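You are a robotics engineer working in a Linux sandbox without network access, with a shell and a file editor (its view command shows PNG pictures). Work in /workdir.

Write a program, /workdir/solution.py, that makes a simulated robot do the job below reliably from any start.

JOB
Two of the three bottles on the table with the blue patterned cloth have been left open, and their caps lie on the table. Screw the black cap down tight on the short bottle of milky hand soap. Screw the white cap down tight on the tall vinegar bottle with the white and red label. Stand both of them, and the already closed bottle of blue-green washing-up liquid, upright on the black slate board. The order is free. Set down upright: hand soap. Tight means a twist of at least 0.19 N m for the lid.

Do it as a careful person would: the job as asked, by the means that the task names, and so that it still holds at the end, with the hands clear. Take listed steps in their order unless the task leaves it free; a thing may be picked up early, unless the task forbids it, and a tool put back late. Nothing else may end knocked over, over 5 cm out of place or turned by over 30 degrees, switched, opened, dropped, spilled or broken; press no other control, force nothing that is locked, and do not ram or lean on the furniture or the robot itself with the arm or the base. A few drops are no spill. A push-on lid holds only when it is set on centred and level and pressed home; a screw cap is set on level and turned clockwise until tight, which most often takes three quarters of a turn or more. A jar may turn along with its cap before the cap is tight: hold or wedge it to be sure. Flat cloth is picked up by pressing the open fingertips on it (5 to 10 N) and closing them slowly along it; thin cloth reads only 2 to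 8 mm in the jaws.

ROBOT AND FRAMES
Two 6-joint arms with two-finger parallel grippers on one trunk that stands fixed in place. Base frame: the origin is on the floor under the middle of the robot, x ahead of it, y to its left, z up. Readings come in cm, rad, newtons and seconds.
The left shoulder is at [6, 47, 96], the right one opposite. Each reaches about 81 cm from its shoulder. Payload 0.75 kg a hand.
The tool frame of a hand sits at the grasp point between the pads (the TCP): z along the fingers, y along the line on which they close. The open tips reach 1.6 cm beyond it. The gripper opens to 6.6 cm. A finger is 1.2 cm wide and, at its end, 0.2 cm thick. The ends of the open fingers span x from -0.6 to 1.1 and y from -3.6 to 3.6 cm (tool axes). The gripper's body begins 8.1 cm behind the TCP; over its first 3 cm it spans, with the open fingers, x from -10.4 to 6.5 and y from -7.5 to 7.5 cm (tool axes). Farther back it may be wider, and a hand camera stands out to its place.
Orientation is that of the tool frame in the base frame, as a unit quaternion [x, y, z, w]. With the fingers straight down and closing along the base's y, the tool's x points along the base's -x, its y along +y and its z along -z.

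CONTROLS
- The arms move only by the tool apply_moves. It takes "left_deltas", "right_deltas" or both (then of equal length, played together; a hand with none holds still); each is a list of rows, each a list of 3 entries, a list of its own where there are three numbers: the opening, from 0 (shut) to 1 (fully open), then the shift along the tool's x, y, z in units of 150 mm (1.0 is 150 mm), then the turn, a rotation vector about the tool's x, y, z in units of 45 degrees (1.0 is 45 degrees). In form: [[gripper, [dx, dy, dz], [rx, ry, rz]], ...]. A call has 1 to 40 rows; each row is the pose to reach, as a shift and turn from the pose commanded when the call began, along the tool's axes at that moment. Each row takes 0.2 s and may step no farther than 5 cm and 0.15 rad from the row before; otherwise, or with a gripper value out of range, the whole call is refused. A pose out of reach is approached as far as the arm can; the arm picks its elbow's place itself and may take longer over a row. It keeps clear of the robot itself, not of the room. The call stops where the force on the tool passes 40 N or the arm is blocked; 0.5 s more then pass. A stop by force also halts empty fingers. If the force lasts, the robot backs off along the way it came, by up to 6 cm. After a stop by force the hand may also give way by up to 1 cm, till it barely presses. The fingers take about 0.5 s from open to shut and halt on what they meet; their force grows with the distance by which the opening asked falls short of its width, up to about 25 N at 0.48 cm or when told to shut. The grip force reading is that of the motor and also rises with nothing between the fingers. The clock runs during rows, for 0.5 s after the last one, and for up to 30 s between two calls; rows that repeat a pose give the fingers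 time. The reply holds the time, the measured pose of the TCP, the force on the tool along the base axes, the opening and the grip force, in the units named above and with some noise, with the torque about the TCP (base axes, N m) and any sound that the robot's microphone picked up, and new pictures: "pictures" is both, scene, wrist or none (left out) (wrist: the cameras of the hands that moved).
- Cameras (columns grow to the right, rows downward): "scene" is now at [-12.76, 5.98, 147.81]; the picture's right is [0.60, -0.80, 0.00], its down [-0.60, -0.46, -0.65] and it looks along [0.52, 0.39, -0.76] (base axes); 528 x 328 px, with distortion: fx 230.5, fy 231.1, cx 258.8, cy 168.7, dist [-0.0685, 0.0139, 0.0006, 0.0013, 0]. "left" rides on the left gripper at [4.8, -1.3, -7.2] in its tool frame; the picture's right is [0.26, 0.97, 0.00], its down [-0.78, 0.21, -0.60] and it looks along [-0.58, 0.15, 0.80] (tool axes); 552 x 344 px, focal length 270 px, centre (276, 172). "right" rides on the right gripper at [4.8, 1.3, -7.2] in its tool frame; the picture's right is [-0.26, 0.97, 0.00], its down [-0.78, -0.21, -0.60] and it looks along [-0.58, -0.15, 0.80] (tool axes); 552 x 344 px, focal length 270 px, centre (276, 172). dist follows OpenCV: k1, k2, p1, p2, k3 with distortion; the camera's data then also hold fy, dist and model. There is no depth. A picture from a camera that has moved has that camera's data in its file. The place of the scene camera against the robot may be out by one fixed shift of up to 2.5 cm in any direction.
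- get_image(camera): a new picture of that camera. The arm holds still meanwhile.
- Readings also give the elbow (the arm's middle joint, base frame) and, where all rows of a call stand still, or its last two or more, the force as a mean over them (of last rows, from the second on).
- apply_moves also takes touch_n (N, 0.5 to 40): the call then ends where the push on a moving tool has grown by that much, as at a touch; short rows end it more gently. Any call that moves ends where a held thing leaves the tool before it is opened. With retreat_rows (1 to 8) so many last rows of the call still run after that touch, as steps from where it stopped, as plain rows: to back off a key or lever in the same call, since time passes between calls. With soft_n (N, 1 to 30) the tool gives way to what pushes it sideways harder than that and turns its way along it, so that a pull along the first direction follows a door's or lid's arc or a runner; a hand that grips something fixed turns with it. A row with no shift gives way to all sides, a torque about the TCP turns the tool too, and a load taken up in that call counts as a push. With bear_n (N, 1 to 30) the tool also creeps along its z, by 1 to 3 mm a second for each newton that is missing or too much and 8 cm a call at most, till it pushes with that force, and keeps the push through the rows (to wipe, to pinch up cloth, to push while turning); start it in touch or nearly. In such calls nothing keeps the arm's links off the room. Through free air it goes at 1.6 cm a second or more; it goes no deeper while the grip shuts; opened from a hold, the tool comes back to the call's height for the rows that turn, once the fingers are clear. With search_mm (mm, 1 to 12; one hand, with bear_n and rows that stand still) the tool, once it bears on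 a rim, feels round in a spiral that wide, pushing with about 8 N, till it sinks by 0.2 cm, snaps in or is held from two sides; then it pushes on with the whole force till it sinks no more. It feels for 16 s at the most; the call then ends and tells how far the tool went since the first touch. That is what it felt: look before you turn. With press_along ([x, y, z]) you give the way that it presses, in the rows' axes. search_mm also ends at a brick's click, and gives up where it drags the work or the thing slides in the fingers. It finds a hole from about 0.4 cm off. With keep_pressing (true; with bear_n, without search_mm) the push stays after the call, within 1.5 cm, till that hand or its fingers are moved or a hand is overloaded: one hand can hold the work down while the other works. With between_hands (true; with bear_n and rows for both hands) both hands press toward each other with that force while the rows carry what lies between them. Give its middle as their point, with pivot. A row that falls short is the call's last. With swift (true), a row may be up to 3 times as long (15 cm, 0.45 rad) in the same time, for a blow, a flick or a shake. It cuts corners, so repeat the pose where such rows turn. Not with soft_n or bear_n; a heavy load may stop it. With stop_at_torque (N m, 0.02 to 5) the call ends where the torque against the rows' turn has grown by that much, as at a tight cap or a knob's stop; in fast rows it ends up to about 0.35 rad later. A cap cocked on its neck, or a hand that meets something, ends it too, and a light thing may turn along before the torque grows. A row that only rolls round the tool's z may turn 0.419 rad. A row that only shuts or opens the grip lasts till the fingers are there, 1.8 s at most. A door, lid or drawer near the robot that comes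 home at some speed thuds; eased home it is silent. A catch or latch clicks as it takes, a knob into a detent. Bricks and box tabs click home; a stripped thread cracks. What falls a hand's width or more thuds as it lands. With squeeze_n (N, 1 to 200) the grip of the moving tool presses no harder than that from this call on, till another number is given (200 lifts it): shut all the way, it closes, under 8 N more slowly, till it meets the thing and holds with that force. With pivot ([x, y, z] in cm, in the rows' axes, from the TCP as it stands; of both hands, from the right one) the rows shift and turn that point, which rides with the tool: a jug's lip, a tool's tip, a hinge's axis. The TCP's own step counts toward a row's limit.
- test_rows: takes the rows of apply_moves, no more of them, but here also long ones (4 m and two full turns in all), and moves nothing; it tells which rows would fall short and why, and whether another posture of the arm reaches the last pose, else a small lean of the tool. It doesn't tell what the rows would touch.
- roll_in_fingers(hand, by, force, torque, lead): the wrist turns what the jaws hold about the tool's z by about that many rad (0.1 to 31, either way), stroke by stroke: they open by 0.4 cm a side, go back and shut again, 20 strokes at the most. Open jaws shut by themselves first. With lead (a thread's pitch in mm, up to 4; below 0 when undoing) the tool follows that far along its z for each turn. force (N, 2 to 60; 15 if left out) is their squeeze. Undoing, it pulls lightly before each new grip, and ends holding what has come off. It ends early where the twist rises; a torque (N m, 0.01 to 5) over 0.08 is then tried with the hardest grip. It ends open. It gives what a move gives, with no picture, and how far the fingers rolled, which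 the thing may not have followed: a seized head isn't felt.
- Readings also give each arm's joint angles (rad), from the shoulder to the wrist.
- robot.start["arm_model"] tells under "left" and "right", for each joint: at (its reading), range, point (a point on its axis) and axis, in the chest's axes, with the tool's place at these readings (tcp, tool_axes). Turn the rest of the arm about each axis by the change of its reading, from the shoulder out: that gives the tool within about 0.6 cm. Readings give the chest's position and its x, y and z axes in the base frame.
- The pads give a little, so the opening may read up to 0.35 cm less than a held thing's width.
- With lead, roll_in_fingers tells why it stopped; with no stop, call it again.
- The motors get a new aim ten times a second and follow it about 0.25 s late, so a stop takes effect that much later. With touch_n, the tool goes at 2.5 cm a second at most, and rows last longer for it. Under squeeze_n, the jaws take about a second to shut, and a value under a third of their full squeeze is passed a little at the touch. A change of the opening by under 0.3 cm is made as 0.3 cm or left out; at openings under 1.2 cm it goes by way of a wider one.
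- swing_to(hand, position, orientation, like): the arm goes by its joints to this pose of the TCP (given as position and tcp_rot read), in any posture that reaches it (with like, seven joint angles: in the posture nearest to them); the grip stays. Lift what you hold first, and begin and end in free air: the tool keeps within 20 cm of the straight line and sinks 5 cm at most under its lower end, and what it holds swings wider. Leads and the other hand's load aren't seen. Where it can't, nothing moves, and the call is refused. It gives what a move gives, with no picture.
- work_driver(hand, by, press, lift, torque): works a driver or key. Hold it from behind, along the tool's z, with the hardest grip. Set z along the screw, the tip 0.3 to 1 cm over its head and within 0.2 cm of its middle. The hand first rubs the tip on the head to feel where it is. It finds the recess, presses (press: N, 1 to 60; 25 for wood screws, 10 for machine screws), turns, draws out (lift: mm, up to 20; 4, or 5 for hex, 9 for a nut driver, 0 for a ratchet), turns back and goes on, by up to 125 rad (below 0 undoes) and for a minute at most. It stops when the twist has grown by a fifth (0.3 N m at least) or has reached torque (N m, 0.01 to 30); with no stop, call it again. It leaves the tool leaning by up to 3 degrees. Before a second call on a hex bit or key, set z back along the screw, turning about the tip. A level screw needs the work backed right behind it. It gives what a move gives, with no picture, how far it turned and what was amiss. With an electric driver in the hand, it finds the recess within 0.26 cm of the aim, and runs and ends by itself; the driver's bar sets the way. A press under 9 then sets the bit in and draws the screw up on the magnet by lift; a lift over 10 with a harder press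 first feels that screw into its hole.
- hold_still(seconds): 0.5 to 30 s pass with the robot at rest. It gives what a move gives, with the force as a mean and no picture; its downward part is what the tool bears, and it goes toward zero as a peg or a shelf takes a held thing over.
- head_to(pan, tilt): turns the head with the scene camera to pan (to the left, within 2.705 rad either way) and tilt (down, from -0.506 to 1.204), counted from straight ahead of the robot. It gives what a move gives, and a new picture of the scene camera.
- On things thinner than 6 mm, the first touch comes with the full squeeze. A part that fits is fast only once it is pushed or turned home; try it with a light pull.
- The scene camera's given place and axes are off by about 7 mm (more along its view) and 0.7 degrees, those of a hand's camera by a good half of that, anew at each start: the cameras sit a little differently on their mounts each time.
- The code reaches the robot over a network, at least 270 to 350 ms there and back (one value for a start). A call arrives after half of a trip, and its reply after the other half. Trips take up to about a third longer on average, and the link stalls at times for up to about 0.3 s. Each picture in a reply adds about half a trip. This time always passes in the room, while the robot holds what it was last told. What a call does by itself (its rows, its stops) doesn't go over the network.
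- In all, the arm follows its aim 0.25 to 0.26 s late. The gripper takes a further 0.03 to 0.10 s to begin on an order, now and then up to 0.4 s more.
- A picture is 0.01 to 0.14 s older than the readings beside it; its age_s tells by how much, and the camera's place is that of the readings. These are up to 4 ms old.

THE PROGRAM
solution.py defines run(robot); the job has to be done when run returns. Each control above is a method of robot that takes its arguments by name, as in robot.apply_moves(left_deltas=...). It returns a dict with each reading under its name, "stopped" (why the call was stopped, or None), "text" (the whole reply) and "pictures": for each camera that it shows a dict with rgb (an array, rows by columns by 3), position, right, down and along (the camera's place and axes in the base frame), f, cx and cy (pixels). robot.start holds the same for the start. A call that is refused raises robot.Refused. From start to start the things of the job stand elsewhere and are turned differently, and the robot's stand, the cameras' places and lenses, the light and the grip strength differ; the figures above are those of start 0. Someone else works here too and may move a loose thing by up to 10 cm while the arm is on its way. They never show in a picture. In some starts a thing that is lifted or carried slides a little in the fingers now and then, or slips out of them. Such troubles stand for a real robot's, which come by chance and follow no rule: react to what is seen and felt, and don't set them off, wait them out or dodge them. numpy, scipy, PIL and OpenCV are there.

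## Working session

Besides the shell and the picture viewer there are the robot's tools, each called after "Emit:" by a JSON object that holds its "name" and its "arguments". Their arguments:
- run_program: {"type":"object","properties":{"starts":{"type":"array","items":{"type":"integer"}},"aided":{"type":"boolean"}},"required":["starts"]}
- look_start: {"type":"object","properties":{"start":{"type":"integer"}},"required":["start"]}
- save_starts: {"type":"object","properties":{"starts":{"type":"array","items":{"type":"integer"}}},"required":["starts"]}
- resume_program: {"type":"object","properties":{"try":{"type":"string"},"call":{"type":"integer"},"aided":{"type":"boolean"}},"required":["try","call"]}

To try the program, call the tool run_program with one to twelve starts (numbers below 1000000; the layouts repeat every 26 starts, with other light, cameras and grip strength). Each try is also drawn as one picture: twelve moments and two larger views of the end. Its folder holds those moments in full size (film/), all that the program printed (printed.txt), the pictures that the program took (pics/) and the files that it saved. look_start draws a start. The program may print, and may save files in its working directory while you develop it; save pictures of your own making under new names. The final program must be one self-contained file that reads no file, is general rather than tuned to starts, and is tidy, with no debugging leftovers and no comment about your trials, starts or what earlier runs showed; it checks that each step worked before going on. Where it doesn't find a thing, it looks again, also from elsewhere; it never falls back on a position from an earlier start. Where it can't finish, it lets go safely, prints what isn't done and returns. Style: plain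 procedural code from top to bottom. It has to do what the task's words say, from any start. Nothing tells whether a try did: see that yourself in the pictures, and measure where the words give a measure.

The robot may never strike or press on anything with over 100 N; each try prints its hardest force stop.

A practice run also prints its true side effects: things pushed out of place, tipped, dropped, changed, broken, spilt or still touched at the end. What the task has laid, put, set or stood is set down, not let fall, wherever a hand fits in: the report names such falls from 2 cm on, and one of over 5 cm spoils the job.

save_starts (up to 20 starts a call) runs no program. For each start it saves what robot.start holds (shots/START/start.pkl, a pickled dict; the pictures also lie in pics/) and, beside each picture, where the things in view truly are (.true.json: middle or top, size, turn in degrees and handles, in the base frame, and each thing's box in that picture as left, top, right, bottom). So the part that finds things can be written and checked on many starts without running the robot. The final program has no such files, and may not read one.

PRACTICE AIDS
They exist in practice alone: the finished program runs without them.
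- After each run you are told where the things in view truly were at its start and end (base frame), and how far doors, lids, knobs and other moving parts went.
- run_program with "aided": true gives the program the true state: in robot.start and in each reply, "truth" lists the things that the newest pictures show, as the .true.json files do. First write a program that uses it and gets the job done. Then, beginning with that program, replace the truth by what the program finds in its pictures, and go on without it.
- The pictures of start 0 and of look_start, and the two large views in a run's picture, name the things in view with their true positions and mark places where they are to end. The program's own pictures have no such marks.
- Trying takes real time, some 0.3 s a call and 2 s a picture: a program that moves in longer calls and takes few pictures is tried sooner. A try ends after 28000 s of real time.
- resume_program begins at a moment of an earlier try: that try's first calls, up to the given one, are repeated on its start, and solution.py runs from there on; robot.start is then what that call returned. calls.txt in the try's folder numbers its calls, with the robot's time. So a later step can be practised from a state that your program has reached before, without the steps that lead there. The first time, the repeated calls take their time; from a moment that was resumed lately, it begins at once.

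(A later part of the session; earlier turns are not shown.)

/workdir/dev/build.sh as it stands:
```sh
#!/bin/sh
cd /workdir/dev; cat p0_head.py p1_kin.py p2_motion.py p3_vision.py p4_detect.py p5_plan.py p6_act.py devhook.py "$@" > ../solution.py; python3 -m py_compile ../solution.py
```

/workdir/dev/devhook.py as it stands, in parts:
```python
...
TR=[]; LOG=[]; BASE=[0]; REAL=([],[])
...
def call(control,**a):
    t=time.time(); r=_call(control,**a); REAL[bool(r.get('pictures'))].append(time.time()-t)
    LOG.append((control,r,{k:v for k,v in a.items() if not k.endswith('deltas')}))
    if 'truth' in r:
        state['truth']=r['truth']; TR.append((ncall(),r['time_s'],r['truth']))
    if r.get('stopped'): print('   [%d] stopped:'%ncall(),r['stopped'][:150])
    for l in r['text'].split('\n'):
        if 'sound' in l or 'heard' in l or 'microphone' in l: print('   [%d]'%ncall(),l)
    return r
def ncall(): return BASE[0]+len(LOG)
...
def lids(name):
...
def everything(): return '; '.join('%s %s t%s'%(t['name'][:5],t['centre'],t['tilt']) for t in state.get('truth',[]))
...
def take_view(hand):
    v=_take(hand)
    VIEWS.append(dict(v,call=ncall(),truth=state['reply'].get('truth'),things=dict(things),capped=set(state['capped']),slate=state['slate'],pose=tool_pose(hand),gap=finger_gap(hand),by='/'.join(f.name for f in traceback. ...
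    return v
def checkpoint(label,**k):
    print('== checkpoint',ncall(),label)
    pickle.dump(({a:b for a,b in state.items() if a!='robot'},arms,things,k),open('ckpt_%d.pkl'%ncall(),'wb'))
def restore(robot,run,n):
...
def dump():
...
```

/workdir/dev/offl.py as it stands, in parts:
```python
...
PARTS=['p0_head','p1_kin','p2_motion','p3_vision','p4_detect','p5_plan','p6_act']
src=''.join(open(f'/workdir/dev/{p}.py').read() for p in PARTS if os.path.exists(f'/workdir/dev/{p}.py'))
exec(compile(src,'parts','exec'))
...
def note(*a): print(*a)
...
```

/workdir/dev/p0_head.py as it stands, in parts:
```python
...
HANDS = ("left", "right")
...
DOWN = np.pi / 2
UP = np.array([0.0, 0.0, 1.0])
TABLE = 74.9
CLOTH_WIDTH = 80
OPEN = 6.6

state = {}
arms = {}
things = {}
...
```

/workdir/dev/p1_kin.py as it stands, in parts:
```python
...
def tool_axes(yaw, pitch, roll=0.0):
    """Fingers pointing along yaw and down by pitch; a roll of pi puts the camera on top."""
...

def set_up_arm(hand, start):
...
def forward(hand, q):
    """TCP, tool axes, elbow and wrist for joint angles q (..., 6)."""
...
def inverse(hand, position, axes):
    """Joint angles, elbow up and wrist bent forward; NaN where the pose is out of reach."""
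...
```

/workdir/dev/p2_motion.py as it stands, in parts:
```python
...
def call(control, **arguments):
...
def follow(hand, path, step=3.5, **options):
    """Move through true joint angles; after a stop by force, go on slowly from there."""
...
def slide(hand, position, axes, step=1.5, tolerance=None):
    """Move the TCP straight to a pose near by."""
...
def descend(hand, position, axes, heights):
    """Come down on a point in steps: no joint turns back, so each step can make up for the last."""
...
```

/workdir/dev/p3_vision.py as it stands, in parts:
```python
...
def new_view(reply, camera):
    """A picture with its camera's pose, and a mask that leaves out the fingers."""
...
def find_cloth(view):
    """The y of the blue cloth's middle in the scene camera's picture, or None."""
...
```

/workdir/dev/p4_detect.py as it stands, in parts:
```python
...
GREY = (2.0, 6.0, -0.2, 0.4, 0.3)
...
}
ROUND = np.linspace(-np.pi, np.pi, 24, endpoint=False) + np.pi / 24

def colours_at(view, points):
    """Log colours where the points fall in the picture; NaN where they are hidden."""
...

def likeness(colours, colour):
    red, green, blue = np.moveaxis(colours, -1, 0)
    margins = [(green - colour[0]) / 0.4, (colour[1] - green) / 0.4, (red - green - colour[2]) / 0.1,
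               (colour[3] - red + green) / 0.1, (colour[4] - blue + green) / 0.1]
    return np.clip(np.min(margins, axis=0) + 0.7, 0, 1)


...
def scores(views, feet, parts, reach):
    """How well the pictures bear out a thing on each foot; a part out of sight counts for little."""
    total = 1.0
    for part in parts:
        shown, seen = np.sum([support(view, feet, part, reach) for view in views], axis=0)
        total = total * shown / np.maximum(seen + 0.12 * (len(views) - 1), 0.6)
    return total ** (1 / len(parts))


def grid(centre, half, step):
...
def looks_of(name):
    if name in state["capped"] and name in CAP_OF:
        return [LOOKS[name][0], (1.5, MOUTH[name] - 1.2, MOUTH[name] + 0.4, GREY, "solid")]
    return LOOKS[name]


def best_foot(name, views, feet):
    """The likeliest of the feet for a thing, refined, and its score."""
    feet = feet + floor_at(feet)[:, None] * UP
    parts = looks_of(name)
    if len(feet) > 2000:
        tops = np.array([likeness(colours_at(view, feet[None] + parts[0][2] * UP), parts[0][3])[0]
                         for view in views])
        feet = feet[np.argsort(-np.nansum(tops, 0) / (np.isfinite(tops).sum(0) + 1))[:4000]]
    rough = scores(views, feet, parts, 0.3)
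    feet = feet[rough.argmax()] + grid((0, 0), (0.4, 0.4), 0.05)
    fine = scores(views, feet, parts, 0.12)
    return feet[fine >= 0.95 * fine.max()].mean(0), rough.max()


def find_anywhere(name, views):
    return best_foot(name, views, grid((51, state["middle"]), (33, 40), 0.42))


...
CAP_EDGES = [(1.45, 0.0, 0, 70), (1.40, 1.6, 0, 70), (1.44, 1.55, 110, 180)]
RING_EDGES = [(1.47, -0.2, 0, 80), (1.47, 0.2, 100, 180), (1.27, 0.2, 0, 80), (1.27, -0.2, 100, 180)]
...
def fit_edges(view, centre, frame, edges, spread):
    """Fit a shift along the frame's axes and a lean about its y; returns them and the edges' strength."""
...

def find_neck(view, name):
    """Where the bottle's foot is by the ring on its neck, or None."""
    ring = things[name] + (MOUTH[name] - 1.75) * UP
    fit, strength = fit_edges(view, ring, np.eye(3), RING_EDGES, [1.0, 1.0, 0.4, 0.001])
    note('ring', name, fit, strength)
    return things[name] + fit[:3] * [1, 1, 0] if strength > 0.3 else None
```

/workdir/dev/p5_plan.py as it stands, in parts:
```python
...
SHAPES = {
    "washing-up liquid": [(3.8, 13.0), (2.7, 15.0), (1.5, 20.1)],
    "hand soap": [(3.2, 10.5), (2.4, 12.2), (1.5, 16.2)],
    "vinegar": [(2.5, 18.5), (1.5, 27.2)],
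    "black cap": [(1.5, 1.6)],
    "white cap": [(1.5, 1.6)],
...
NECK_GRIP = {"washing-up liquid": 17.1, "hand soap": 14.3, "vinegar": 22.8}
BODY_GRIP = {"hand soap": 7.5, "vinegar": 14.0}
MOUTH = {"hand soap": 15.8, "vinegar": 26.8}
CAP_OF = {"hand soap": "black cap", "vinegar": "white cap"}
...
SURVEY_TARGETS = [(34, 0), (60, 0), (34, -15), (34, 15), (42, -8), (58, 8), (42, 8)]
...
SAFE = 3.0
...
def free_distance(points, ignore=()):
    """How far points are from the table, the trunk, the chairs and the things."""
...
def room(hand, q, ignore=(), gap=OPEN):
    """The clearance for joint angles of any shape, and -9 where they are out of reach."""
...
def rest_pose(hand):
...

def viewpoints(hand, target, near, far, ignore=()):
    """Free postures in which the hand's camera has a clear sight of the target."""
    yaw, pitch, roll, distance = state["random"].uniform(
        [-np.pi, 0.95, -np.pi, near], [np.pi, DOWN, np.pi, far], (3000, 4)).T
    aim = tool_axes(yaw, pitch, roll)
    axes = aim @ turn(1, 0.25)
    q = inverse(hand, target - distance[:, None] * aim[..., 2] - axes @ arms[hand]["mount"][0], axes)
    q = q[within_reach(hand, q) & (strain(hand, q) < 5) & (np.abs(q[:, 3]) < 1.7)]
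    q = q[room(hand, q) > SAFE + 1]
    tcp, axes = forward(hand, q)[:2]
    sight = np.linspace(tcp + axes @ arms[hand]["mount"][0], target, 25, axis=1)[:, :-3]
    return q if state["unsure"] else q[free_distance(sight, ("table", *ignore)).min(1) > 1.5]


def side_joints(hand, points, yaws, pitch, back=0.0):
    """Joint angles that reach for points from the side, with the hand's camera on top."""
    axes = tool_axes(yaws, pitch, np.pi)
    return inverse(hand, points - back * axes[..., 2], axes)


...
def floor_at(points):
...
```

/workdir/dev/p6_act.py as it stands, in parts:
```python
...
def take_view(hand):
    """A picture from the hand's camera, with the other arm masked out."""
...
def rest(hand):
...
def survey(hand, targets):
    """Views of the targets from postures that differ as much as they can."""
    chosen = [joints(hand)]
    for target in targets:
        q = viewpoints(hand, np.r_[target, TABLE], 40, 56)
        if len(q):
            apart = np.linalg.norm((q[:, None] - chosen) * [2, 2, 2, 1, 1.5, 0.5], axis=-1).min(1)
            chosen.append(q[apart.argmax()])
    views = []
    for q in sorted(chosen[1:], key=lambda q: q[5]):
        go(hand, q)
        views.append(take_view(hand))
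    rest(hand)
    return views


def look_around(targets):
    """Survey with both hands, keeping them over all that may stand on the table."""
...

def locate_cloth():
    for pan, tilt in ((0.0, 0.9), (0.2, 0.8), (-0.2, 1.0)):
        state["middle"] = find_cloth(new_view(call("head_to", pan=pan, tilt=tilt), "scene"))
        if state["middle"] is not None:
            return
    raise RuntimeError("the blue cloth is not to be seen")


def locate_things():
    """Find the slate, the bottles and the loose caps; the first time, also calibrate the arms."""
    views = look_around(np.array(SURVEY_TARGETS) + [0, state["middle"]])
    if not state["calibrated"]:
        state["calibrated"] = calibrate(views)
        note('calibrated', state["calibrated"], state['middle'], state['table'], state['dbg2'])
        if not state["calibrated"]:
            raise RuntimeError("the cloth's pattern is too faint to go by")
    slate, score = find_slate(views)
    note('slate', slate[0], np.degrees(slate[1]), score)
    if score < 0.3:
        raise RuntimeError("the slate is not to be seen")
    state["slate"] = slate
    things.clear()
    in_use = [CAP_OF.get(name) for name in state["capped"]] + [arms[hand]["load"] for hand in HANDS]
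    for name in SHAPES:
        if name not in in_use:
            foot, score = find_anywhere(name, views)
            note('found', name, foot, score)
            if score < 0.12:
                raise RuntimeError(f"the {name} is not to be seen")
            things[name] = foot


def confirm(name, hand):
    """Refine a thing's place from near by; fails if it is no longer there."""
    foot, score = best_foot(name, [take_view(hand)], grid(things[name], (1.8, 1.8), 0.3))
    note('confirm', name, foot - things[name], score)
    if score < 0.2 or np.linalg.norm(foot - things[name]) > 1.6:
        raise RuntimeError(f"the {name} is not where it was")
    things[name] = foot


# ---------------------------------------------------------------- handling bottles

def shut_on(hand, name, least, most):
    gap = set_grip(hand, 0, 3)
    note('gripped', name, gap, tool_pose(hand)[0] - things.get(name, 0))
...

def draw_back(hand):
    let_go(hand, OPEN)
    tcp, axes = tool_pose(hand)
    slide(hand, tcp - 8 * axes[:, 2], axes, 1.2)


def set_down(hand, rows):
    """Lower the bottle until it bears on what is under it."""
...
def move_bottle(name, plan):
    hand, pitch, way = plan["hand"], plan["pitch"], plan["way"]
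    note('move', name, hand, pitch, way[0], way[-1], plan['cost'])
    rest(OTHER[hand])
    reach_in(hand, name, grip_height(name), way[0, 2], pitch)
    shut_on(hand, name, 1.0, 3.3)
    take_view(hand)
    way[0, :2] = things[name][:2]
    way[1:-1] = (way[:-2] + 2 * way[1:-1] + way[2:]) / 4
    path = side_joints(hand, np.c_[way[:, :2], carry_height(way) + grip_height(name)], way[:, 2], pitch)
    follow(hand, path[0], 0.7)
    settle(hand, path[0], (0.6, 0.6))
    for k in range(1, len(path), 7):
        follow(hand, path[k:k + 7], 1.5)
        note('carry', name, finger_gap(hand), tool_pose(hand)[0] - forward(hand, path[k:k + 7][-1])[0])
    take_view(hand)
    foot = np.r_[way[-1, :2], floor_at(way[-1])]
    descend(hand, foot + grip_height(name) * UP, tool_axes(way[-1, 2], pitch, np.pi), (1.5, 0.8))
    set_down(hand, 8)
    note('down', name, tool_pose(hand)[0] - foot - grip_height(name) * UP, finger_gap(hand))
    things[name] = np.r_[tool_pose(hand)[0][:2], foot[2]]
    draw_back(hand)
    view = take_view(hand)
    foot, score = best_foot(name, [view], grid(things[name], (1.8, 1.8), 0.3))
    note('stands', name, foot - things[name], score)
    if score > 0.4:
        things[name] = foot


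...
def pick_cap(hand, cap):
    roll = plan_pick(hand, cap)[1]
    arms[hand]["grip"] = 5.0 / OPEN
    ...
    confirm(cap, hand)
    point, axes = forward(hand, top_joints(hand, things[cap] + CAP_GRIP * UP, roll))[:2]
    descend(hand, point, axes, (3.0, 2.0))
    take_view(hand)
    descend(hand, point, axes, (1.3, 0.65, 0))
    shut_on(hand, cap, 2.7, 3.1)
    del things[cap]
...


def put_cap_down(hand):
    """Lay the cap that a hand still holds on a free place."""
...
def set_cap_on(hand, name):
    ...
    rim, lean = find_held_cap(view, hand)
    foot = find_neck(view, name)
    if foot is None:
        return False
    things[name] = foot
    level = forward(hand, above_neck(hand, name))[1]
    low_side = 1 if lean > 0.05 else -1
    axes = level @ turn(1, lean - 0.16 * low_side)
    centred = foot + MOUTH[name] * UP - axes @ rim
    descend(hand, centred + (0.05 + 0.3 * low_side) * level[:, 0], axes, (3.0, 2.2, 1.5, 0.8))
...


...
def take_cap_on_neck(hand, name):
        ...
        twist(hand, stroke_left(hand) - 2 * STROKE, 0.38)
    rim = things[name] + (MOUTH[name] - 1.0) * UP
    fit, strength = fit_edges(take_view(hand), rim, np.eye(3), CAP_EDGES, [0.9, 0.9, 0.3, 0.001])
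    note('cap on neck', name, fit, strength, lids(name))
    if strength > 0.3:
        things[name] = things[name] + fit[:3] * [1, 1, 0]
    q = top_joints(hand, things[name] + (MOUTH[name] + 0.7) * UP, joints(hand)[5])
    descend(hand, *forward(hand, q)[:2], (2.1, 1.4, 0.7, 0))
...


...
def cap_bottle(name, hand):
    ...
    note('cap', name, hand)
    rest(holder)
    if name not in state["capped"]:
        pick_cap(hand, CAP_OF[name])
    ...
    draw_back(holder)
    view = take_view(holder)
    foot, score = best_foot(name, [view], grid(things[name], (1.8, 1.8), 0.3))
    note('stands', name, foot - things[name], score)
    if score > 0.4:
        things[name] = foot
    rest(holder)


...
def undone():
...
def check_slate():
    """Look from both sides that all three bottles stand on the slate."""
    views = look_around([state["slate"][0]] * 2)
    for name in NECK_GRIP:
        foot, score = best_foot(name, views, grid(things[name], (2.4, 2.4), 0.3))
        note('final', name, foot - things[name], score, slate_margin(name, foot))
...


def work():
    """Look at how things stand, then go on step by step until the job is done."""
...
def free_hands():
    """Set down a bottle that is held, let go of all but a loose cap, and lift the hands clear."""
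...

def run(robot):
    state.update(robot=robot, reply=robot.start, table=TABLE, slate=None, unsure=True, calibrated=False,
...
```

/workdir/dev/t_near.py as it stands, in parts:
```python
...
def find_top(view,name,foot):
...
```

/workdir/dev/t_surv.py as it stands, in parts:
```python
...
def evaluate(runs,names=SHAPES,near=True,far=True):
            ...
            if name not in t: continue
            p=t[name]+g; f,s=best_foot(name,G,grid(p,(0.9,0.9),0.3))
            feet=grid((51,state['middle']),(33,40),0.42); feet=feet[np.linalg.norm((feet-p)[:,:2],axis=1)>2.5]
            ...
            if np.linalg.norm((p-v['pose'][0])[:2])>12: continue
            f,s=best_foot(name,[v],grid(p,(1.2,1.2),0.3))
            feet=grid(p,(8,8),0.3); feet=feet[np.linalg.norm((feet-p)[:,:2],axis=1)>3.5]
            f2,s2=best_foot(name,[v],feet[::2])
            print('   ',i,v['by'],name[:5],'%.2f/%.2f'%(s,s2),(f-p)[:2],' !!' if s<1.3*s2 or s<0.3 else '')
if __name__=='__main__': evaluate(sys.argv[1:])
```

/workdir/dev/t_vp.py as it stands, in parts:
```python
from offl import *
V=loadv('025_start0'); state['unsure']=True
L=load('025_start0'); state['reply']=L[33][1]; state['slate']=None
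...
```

```bash
cd /workdir/dev; python3 - <<'E'
def sub(f,a,b,n=1):
    s=open(f).read(); assert s.count(a)>=1,(f,a); open(f,'w').write(s.replace(a,b))
# ---- detect
sub('p4_detect.py','''    """How well the pictures bear out a thing on each foot; a part out of sight counts for little."""
''','''    """How well the pictures bear out all parts of a thing on each foot."""
''')
sub('p4_detect.py','''def best_foot(name, views, feet):
    """The likeliest of the feet for a thing, refined, and its score."""
    feet = feet + floor_at(feet)[:, None] * UP
    parts = looks_of(name)
''','''def best_foot(parts, views, feet):
    """The likeliest of the feet for a thing with these parts, refined, and its score."""
    feet = feet + floor_at(feet)[:, None] * UP
''')
sub('p4_detect.py','''def find_anywhere(name, views):
    return best_foot(name, views, grid((51, state["middle"]), (33, 40), 0.42))
''','''def find_thing(name, views):
    """Search the whole cloth, but favour the place where the thing was last seen."""
    foot, score = best_foot(looks_of(name), views, grid((51, state["middle"]), (33, 40), 0.42))
    if name in things:
        near, near_score = best_foot(looks_of(name), views, grid(things[name], (2.1, 2.1), 0.3))
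        if near_score > 0.65 * score:
            return near, near_score
    return foot, score
''')
sub('p4_detect.py','''def find_neck(view, name):
    """Where the bottle's foot is by the ring on its neck, or None."""
    ring = things[name] + (MOUTH[name] - 1.75) * UP
    fit, strength = fit_edges(view, ring, np.eye(3), RING_EDGES, [1.0, 1.0, 0.4, 0.001])
    note('ring', name, fit, strength)
    return things[name] + fit[:3] * [1, 1, 0] if strength > 0.3 else None
''','''def find_top(view, name):
    """Refine a bottle's place by its cap or by the ring on its neck. True if that was seen."""
    below, edges = (1.1, CAP_EDGES) if name in state["capped"] else (1.95, RING_EDGES)
    centre = things[name] + (MOUTH[name] - below) * UP
    fit, strength = fit_edges(view, centre, np.eye(3), edges, [1.0, 1.0, 0.35, 0.001])
    note('top', name, fit, strength)
    if strength > 0.35:
        things[name] = things[name] + fit[:3] * [1, 1, 0]
    return strength > 0.35
''')
sub('p4_detect.py','''ROUND = np''','''CAP_FROM_NEAR = [(1.5, 0, 1.6, GREY, "solid")]
ROUND = np''')
sub('p4_detect.py','''    if name in state["capped"] and name in CAP_OF:''','''    if name in state["capped"] and name in CAP_OF:''')
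# ---- plan
sub('p5_plan.py','''MOUTH = {"hand soap": 15.8''','''MOUTH = {"washing-up liquid": 19.6, "hand soap": 15.8''')
sub('p5_plan.py','''def viewpoints(hand, target, near, far, ignore=()):
    """Free postures in which the hand's camera has a clear sight of the target."""
    yaw, pitch, roll, distance = state["random"].uniform(
        [-np.pi, 0.95, -np.pi, near], [np.pi, DOWN, np.pi, far], (3000, 4)).T''','''def viewpoints(hand, target):
    """Free postures in which the hand's camera looks at the target; steep ones for calibrating."""
    yaw, pitch, roll, distance = state["random"].uniform(
        [-np.pi, 0.75 if state["calibrated"] else 0.95, -np.pi, 40], [np.pi, DOWN, np.pi, 56], (3000, 4)).T''')
sub('p5_plan.py','''    q = q[room(hand, q) > SAFE + 1]
    tcp, axes = forward(hand, q)[:2]
    sight = np.linspace(tcp + axes @ arms[hand]["mount"][0], target, 25, axis=1)[:, :-3]
    return q if state["unsure"] else q[free_distance(sight, ("table", *ignore)).min(1) > 1.5]
''','''    return q[room(hand, q) > SAFE + 1]
''')
sub('p5_plan.py','''    """Joint angles that reach for points from the side, with the hand's camera on top."""
    axes = tool_axes(yaws, pitch, np.pi)
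    return inverse(hand, points - back * axes[..., 2], axes)
''','''    """Joint angles that reach for points from the side, with the hand's camera on top."""
    axes = tool_axes(yaws, pitch, np.pi)
    return inverse(hand, points + back * way_out(axes), axes)
''')
sub('p5_plan.py','''def side_joints(''','''def way_out(axes):
    """The line on which a hand leaves a bottle and comes at it: back, and a little up."""
    return 0.25 * UP - axes[..., 2]


def side_joints(''')
# ---- act
sub('p6_act.py','''        q = viewpoints(hand, np.r_[target, TABLE], 40, 56)''','''        q = viewpoints(hand, target)''')
sub('p6_act.py','''    views = look_around(np.array(SURVEY_TARGETS) + [0, state["middle"]])
    if not state["calibrated"]:''','''    targets = [foot + SHAPES[name][-1][1] / 2 * UP for name, foot in things.items()]
    targets += [np.array([x, state["middle"] + y, TABLE]) for x, y in SURVEY_TARGETS]
    views = look_around(targets[:6 if things else None])
    if not state["calibrated"]:''')
sub('p6_act.py','''    things.clear()
    in_use = [CAP_OF.get(name) for name in state["capped"]] + [arms[hand]["load"] for hand in HANDS]
    for name in SHAPES:
        if name not in in_use:
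            foot, score = find_anywhere(name, views)''','''    in_use = [CAP_OF.get(name) for name in state["capped"]] + [arms[hand]["load"] for hand in HANDS]
    for name in SHAPES:
        if name not in in_use:
            foot, score = find_thing(name, views)''')
sub('p6_act.py','''def confirm(name, hand):
    """Refine a thing's place from near by; fails if it is no longer there."""
    foot, score = best_foot(name, [take_view(hand)], grid(things[name], (1.8, 1.8), 0.3))
    note('confirm', name, foot - things[name], score)
    if score < 0.2 or np.linalg.norm(foot - things[name]) > 1.6:
        raise RuntimeError(f"the {name} is not where it was")
    things[name] = foot
''','''def confirm(name, hand):
    """Refine a thing's place from near by; fails if it is no longer there."""
    view = take_view(hand)
    from_over_top = name in MOUTH and view["t"][2] > things[name][2] + MOUTH[name] + 3
    parts = looks_of(name)[:2 if from_over_top else 1] if name in MOUTH else CAP_FROM_NEAR
    foot, score = best_foot(parts, [view], grid(things[name], (4.5, 4.5), 0.3))
    note('confirm', name, foot - things[name], score, from_over_top)
    if score < 0.2 or np.linalg.norm(foot - things[name]) > 1.7:
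        raise RuntimeError(f"the {name} is not where it was")
    things[name] = foot
    if from_over_top:
        find_top(view, name)
''')
sub('p6_act.py','''    confirm(name, hand)
    point = things[name] + height * UP
    slide(hand, point - 4.5 * axes[:, 2], axes, tolerance=(0.15, 0.4))
    take_view(hand)
    slide(hand, point - short * axes[:, 2], axes, 1.0, (0.25, 0.3))
''','''    confirm(name, hand)
    slide(hand, things[name] + height * UP + 4.5 * way_out(axes), axes, tolerance=(0.4, 0.6))
    confirm(name, hand)
    slide(hand, things[name] + height * UP - short * axes[:, 2], axes, 1.0, (0.25, 0.3))
''')
sub('p6_act.py','''    slide(hand, tcp - 8 * axes[:, 2], axes, 1.2)''','''    slide(hand, tcp + 8 * way_out(axes), axes, 1.2)''')
sub('p6_act.py','''    shut_on(hand, name, 1.0, 3.3)
    take_view(hand)
''','''    shut_on(hand, name, 1.0, 3.3)
''')
sub('p6_act.py','''    draw_back(hand)
    view = take_view(hand)
    foot, score = best_foot(name, [view], grid(things[name], (1.8, 1.8), 0.3))
    note('stands', name, foot - things[name], score)
    if score > 0.4:
        things[name] = foot
''','''    draw_back(hand)
    confirm(name, hand)
''')
sub('p6_act.py','''    descend(hand, point, axes, (3.0, 2.0))
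    take_view(hand)
    descend(hand, point, axes, (1.3, 0.65, 0))
''','''    descend(hand, point, axes, (3.0, 2.0, 1.3, 0.65, 0))
''')
sub('p6_act.py','''    foot = find_neck(view, name)
    if foot is None:
        return False
    things[name] = foot
''','''    if not find_top(view, name):
        return False
''')
sub('p6_act.py','''    centred = foot + MOUTH''','''    centred = things[name] + MOUTH''')
sub('p6_act.py','''    rim = things[name] + (MOUTH[name] - 1.0) * UP
    fit, strength = fit_edges(take_view(hand), rim, np.eye(3), CAP_EDGES, [0.9, 0.9, 0.3, 0.001])
    note('cap on neck', name, fit, strength, lids(name))
    if strength > 0.3:
        things[name] = things[name] + fit[:3] * [1, 1, 0]
''','''    find_top(take_view(hand), name)
    note('cap on neck', name, lids(name))
''')
sub('p6_act.py','''    view = take_view(holder)
    foot, score = best_foot(name, [view], grid(things[name], (1.8, 1.8), 0.3))
    note('stands', name, foot - things[name], score)
    if score > 0.4:
        things[name] = foot
    rest(holder)
''','''    rest(holder)
''')
sub('p6_act.py','''    views = look_around([state["slate"][0]] * 2)
    for name in NECK_GRIP:
        foot, score = best_foot(name, views, grid(things[name], (2.4, 2.4), 0.3))''','''    views = look_around([things[name] + MOUTH[name] / 2 * UP for name in NECK_GRIP])
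    for name in NECK_GRIP:
        foot, score = best_foot(looks_of(name), views, grid(things[name], (2.4, 2.4), 0.3))''')
sub('p6_act.py','''    locate_things()
    for hand in HANDS:
        if arms[hand]["load"]:
            put_cap_down(hand)
''','''    if not state["calibrated"]:
        locate_cloth()
    locate_things()
    for hand in HANDS:
        if arms[hand]["load"]:
            put_cap_down(hand)
''')
sub('p6_act.py','''def locate_cloth():
    for pan, tilt in ((0.0, 0.9), (0.2, 0.8), (-0.2, 1.0)):
        state["middle"] = find_cloth(new_view(call("head_to", pan=pan, tilt=tilt), "scene"))
        if state["middle"] is not None:
            return
''','''def locate_cloth():
    for hand in HANDS:
        follow(hand, rest_pose(hand))
    for pan, tilt in ((0.0, 0.9), (0.2, 0.8), (-0.2, 1.0)):
        middle = find_cloth(new_view(call("head_to", pan=pan, tilt=tilt), "scene"))
        if middle is not None:
            state["middle"] = middle
            return
''')
s=open('p6_act.py').read()
i=s.index('def run(robot):')
s=s[:i]+'''def give_up():
    """Let go of everything and park the arms."""
    free_hands()
    for hand in HANDS:
        if arms[hand]["load"]:
            put_cap_down(hand)
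        rest(hand)


def run(robot):
    state.update(robot=robot, reply=robot.start, table=TABLE, middle=0.0, slate=None, unsure=True,
                 calibrated=False, capped={"washing-up liquid"}, tight={"washing-up liquid"}, turned={},
                 random=np.random.default_rng(0))
    for hand in HANDS:
        set_up_arm(hand, robot.start)
    for attempt in range(ATTEMPTS + 1):
        try:
            if attempt == ATTEMPTS:
                give_up()
            else:
                if attempt:
                    free_hands()
                work()
            break
        except (RuntimeError, robot.Refused) as trouble:
            print(f"Trouble: {trouble}.")
            note('trouble', everything())
    print("Not done: " + "; ".join(undone()) + "." if undone() else "Done.")
'''
open('p6_act.py','w').write(s)
sub('p0_head.py','OPEN = 6.6\n','OPEN = 6.6\nATTEMPTS = 3\n')
E
sed -i 's/best_foot(name,G/best_foot(looks_of(name),G/g; s/best_foot(name,\[v\]/best_foot(parts,[v]/g' t_surv.py
python3 - <<'E'
s=open('/workdir/dev/t_surv.py').read()
s=s.replace("            f,s=best_foot(parts,[v],grid(p,(1.2","            parts=looks_of(name)[:2 if v['t'][2]>p[2]+MOUTH[name]+3 else 1] if name in MOUTH else CAP_FROM_NEAR\n            f,s=best_foot(parts,[v],grid(p,(1.2").replace("name[:5],'%.2f/%.2f'%(s,s2)","name[:5],len(parts),'%.2f/%.2f'%(s,s2)")
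open('/workdir/dev/t_surv.py','w').write(s)
import sys; sys.path.insert(0,'/workdir/dev')
from t_surv import *
evaluate(['025_start0','025_start1','025_start2','025_start4'],far=False)
E
```

```text
    13 reach_in/confirm washi 2 0.45/0.06 [0.2 0.2] 
    14 move_bottle/reach_in washi 2 0.43/0.04 [0.24 0.17] 
    18 reach_in/confirm hand  1 0.48/0.12 [0.15 0.22] 
    19 move_bottle/reach_in hand  1 0.61/0.14 [0.   0.12] 
    23 pick_cap/confirm black 1 1.00/0.19 [0. 0.] 
    24 cap_bottle/pick_cap black 1 1.00/0.27 [-0.03 -0.03] 
    25 reach_in/confirm hand  1 1.00/0.25 [0.33 0.23] 
    26 cap_bottle/reach_in hand  1 0.93/0.19 [0.38 0.2 ] 
    30 reach_in/confirm hand  2 0.34/0.21 [ 0.03 -0.08] 
    43 reach_in/confirm hand  2 0.33/0.21 [ 0.08 -0.02] 
    70 reach_in/confirm hand  2 0.33/0.21 [ 0.04 -0.2 ] 
    14 reach_in/confirm washi 2 0.86/0.11 [-0.62  0.04] 
    15 move_bottle/reach_in washi 2 0.77/0.10 [-0.6   0.07] 
    19 reach_in/confirm hand  1 0.64/0.11 [-0.23  0.43] 
    20 move_bottle/reach_in hand  1 0.53/0.08 [-0.3   0.38] 
    24 pick_cap/confirm black 1 1.00/0.20 [0.05 0.53] 
    25 cap_bottle/pick_cap black 1 1.00/0.34 [0.   0.65] 
    26 reach_in/confirm hand  1 0.47/0.08 [0.4 0.1] 
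    27 cap_bottle/reach_in hand  1 0.53/0.04 [0.44 0.08] 
    31 reach_in/confirm hand  2 0.62/0.02 [ 0.27 -0.12] 
    32 move_bottle/reach_in hand  2 0.54/0.10 [ 0.35 -0.05] 
    36 pick_cap/confirm white 1 1.00/0.03 [-0.19  0.17] 
    37 cap_bottle/pick_cap white 1 1.00/0.00 [-0.15  0.23] 
    38 reach_in/confirm vineg 1 0.41/0.22 [-0.43 -0.72] 
    53 pick_cap/confirm white 1 1.00/0.01 [-0.07 -0.29] 
    54 cap_bottle/pick_cap white 1 1.00/0.00 [-0.05 -0.33] 
    55 reach_in/confirm vineg 1 0.39/0.21 [-0.44 -0.02] 
    70 pick_cap/confirm white 1 1.00/0.00 [-0.02 -0.28] 
    71 cap_bottle/pick_cap white 1 1.00/0.00 [-0.05 -0.3 ] 
    72 reach_in/confirm vineg 1 0.42/0.23 [-0.4  -0.23] 
    87 pick_cap/confirm white 1 1.00/0.00 [-0.02 -0.29] 
    88 cap_bottle/pick_cap white 1 1.00/0.00 [-0.05 -0.3 ] 
    89 reach_in/confirm vineg 1 0.42/0.19 [-0.42 -0.63] 
    13 reach_in/confirm washi 2 0.69/0.12 [0.55 0.13] 
    14 move_bottle/reach_in washi 2 0.67/0.06 [0.32 0.15] 
    18 reach_in/confirm hand  1 0.73/0.10 [0.15 0.11] 
    19 move_bottle/reach_in hand  1 0.69/0.04 [0.12 0.13] 
    23 pick_cap/confirm black 1 1.00/0.00 [ 0.21 -0.  ] 
    24 cap_bottle/pick_cap black 1 1.00/0.20 [ 0.23 -0.03] 
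    25 reach_in/confirm hand  1 1.00/0.13 [-0.03  0.08] 
    26 cap_bottle/reach_in hand  1 1.00/0.07 [-0.05  0.05] 
    30 reach_in/confirm hand  2 0.63/0.13 [-0.16  0.25] 
    31 move_bottle/reach_in hand  2 0.66/0.06 [-0.13  0.23] 
    35 reach_in/confirm vineg 2 0.38/0.05 [-0.86  0.16] 
    36 move_bottle/reach_in vineg 2 0.45/0.08 [-0.43  0.07] 
    40 pick_cap/confirm white 1 1.00/0.22 [-0.17  0.05] 
    41 cap_bottle/pick_cap white 1 1.00/0.45 [-0.17  0.03] 
    42 reach_in/confirm vineg 1 0.74/0.46 [-0.28  0.04] 
    72 pick_cap/confirm white 1 0.98/0.52 [-0.11  0.06] 
    73 cap_bottle/pick_cap white 1 0.95/0.63 [-0.16  0.06] 
    74 reach_in/confirm vineg 1 0.75/0.42 [-0.27  0.08] 
    14 reach_in/confirm washi 2 0.77/0.17 [-0.08  0.3 ] 
    15 move_bottle/reach_in washi 2 0.83/0.33 [-0.05  0.27] 
    19 reach_in/confirm hand  1 0.93/0.07 [0.07 0.12] 
    20 move_bottle/reach_in hand  1 0.88/0.06 [0.1 0.1] 
    24 pick_cap/confirm black 1 1.00/0.07 [-0.11  0.  ] 
    25 cap_bottle/pick_cap black 1 1.00/0.12 [-0.14  0.  ] 
    26 reach_in/confirm hand  1 0.69/0.17 [0.27 0.18] 
    27 cap_bottle/reach_in hand  1 0.68/0.17 [0.23 0.12] 
    31 reach_in/confirm hand  2 0.67/0.09 [-0.21  0.02] 
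    32 move_bottle/reach_in hand  2 0.76/0.10 [-0.17  0.06] 
    36 reach_in/confirm vineg 2 0.49/0.07 [-0.1   0.23] 
    37 move_bottle/reach_in vineg 2 0.56/0.05 [-0.13  0.17] 
    41 pick_cap/confirm white 1 1.00/0.28 [0.11 0.14] 
    42 cap_bottle/pick_cap white 1 1.00/0.24 [0.14 0.15] 
    43 reach_in/confirm vineg 1 0.92/0.37 [-0.42 -0.27] 
```

```bash
cd /workdir/dev; python3 - <<'E'
def sub(f,a,b,n=1):
    s=open(f).read(); assert s.count(a)>=1,(f,a); open(f,'w').write(s.replace(a,b))
sub('p6_act.py','''    from_over_top = name in MOUTH and view["t"][2] > things[name][2] + MOUTH[name] + 3
    parts = looks_of(name)[:2 if from_over_top else 1] if name in MOUTH else CAP_FROM_NEAR
    foot, score = best_foot(parts, [view], grid(things[name], (4.5, 4.5), 0.3))
    note('confirm', name, foot - things[name], score, from_over_top)
    if score < 0.2 or np.linalg.norm(foot - things[name]) > 1.7:
        raise RuntimeError(f"the {name} is not where it was")
    things[name] = foot
    if from_over_top:
        find_top(view, name)
''','''    top_in_sight = name in MOUTH and in_sight(view, things[name] + MOUTH[name] * UP)
    parts, least = (looks_of(name)[:1 + top_in_sight], 0.2) if name in MOUTH else (CAP_FROM_NEAR, 0.6)
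    foot, score = best_foot(parts, [view], grid(things[name], (4.5, 4.5), 0.3))
    note('confirm', name, foot - things[name], score, top_in_sight)
    if score < least or np.linalg.norm(foot - things[name]) > 1.7:
        raise RuntimeError(f"the {name} is not where it was")
    things[name] = foot
    if top_in_sight:
        find_top(view, name)
''')
sub('p4_detect.py','''def likeness(''','''def in_sight(view, point):
    return bool(np.isfinite(colours_at(view, point[None, None])).all())


def likeness(''')
sub('p4_detect.py','[1.0, 1.0, 0.35, 0.001]','[1.2, 1.2, 0.35, 0.001]')
# dev: report any change of truth
sub('devhook.py','''        state['truth']=r['truth']; TR''','''        for t in r['truth']:
            if t['name']!='lid':
                o=SEEN.get(t['name'])
                if o is not None and np.hypot(*(np.array(t['centre'])-o)[:2])>1.5 and not any(arms[h]['load'] and t['name'].startswith(arms[h]['load'][:4]) for h in HANDS): print('   [%d] MOVED'%ncall(),t['name'],o,t['centre'])
                SEEN[t['name']]=t['centre']
        state['truth']=r['truth']; TR''')
sub('devhook.py','TR=[];','SEEN={}; TR=[];')
sub('devhook.py',"VIEWS.append(dict(v,call","VIEWS.append(dict(v,mask=v['mask'].copy(),call")
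sub('devhook.py',"pickle.dump(({a:b for a,b in state.items() if a!='robot'},arms,things,k)","pickle.dump(({a:b for a,b in state.items() if a not in('robot','reply')},arms,things,k)")
E
./build.sh
```

```text
(no output)
```

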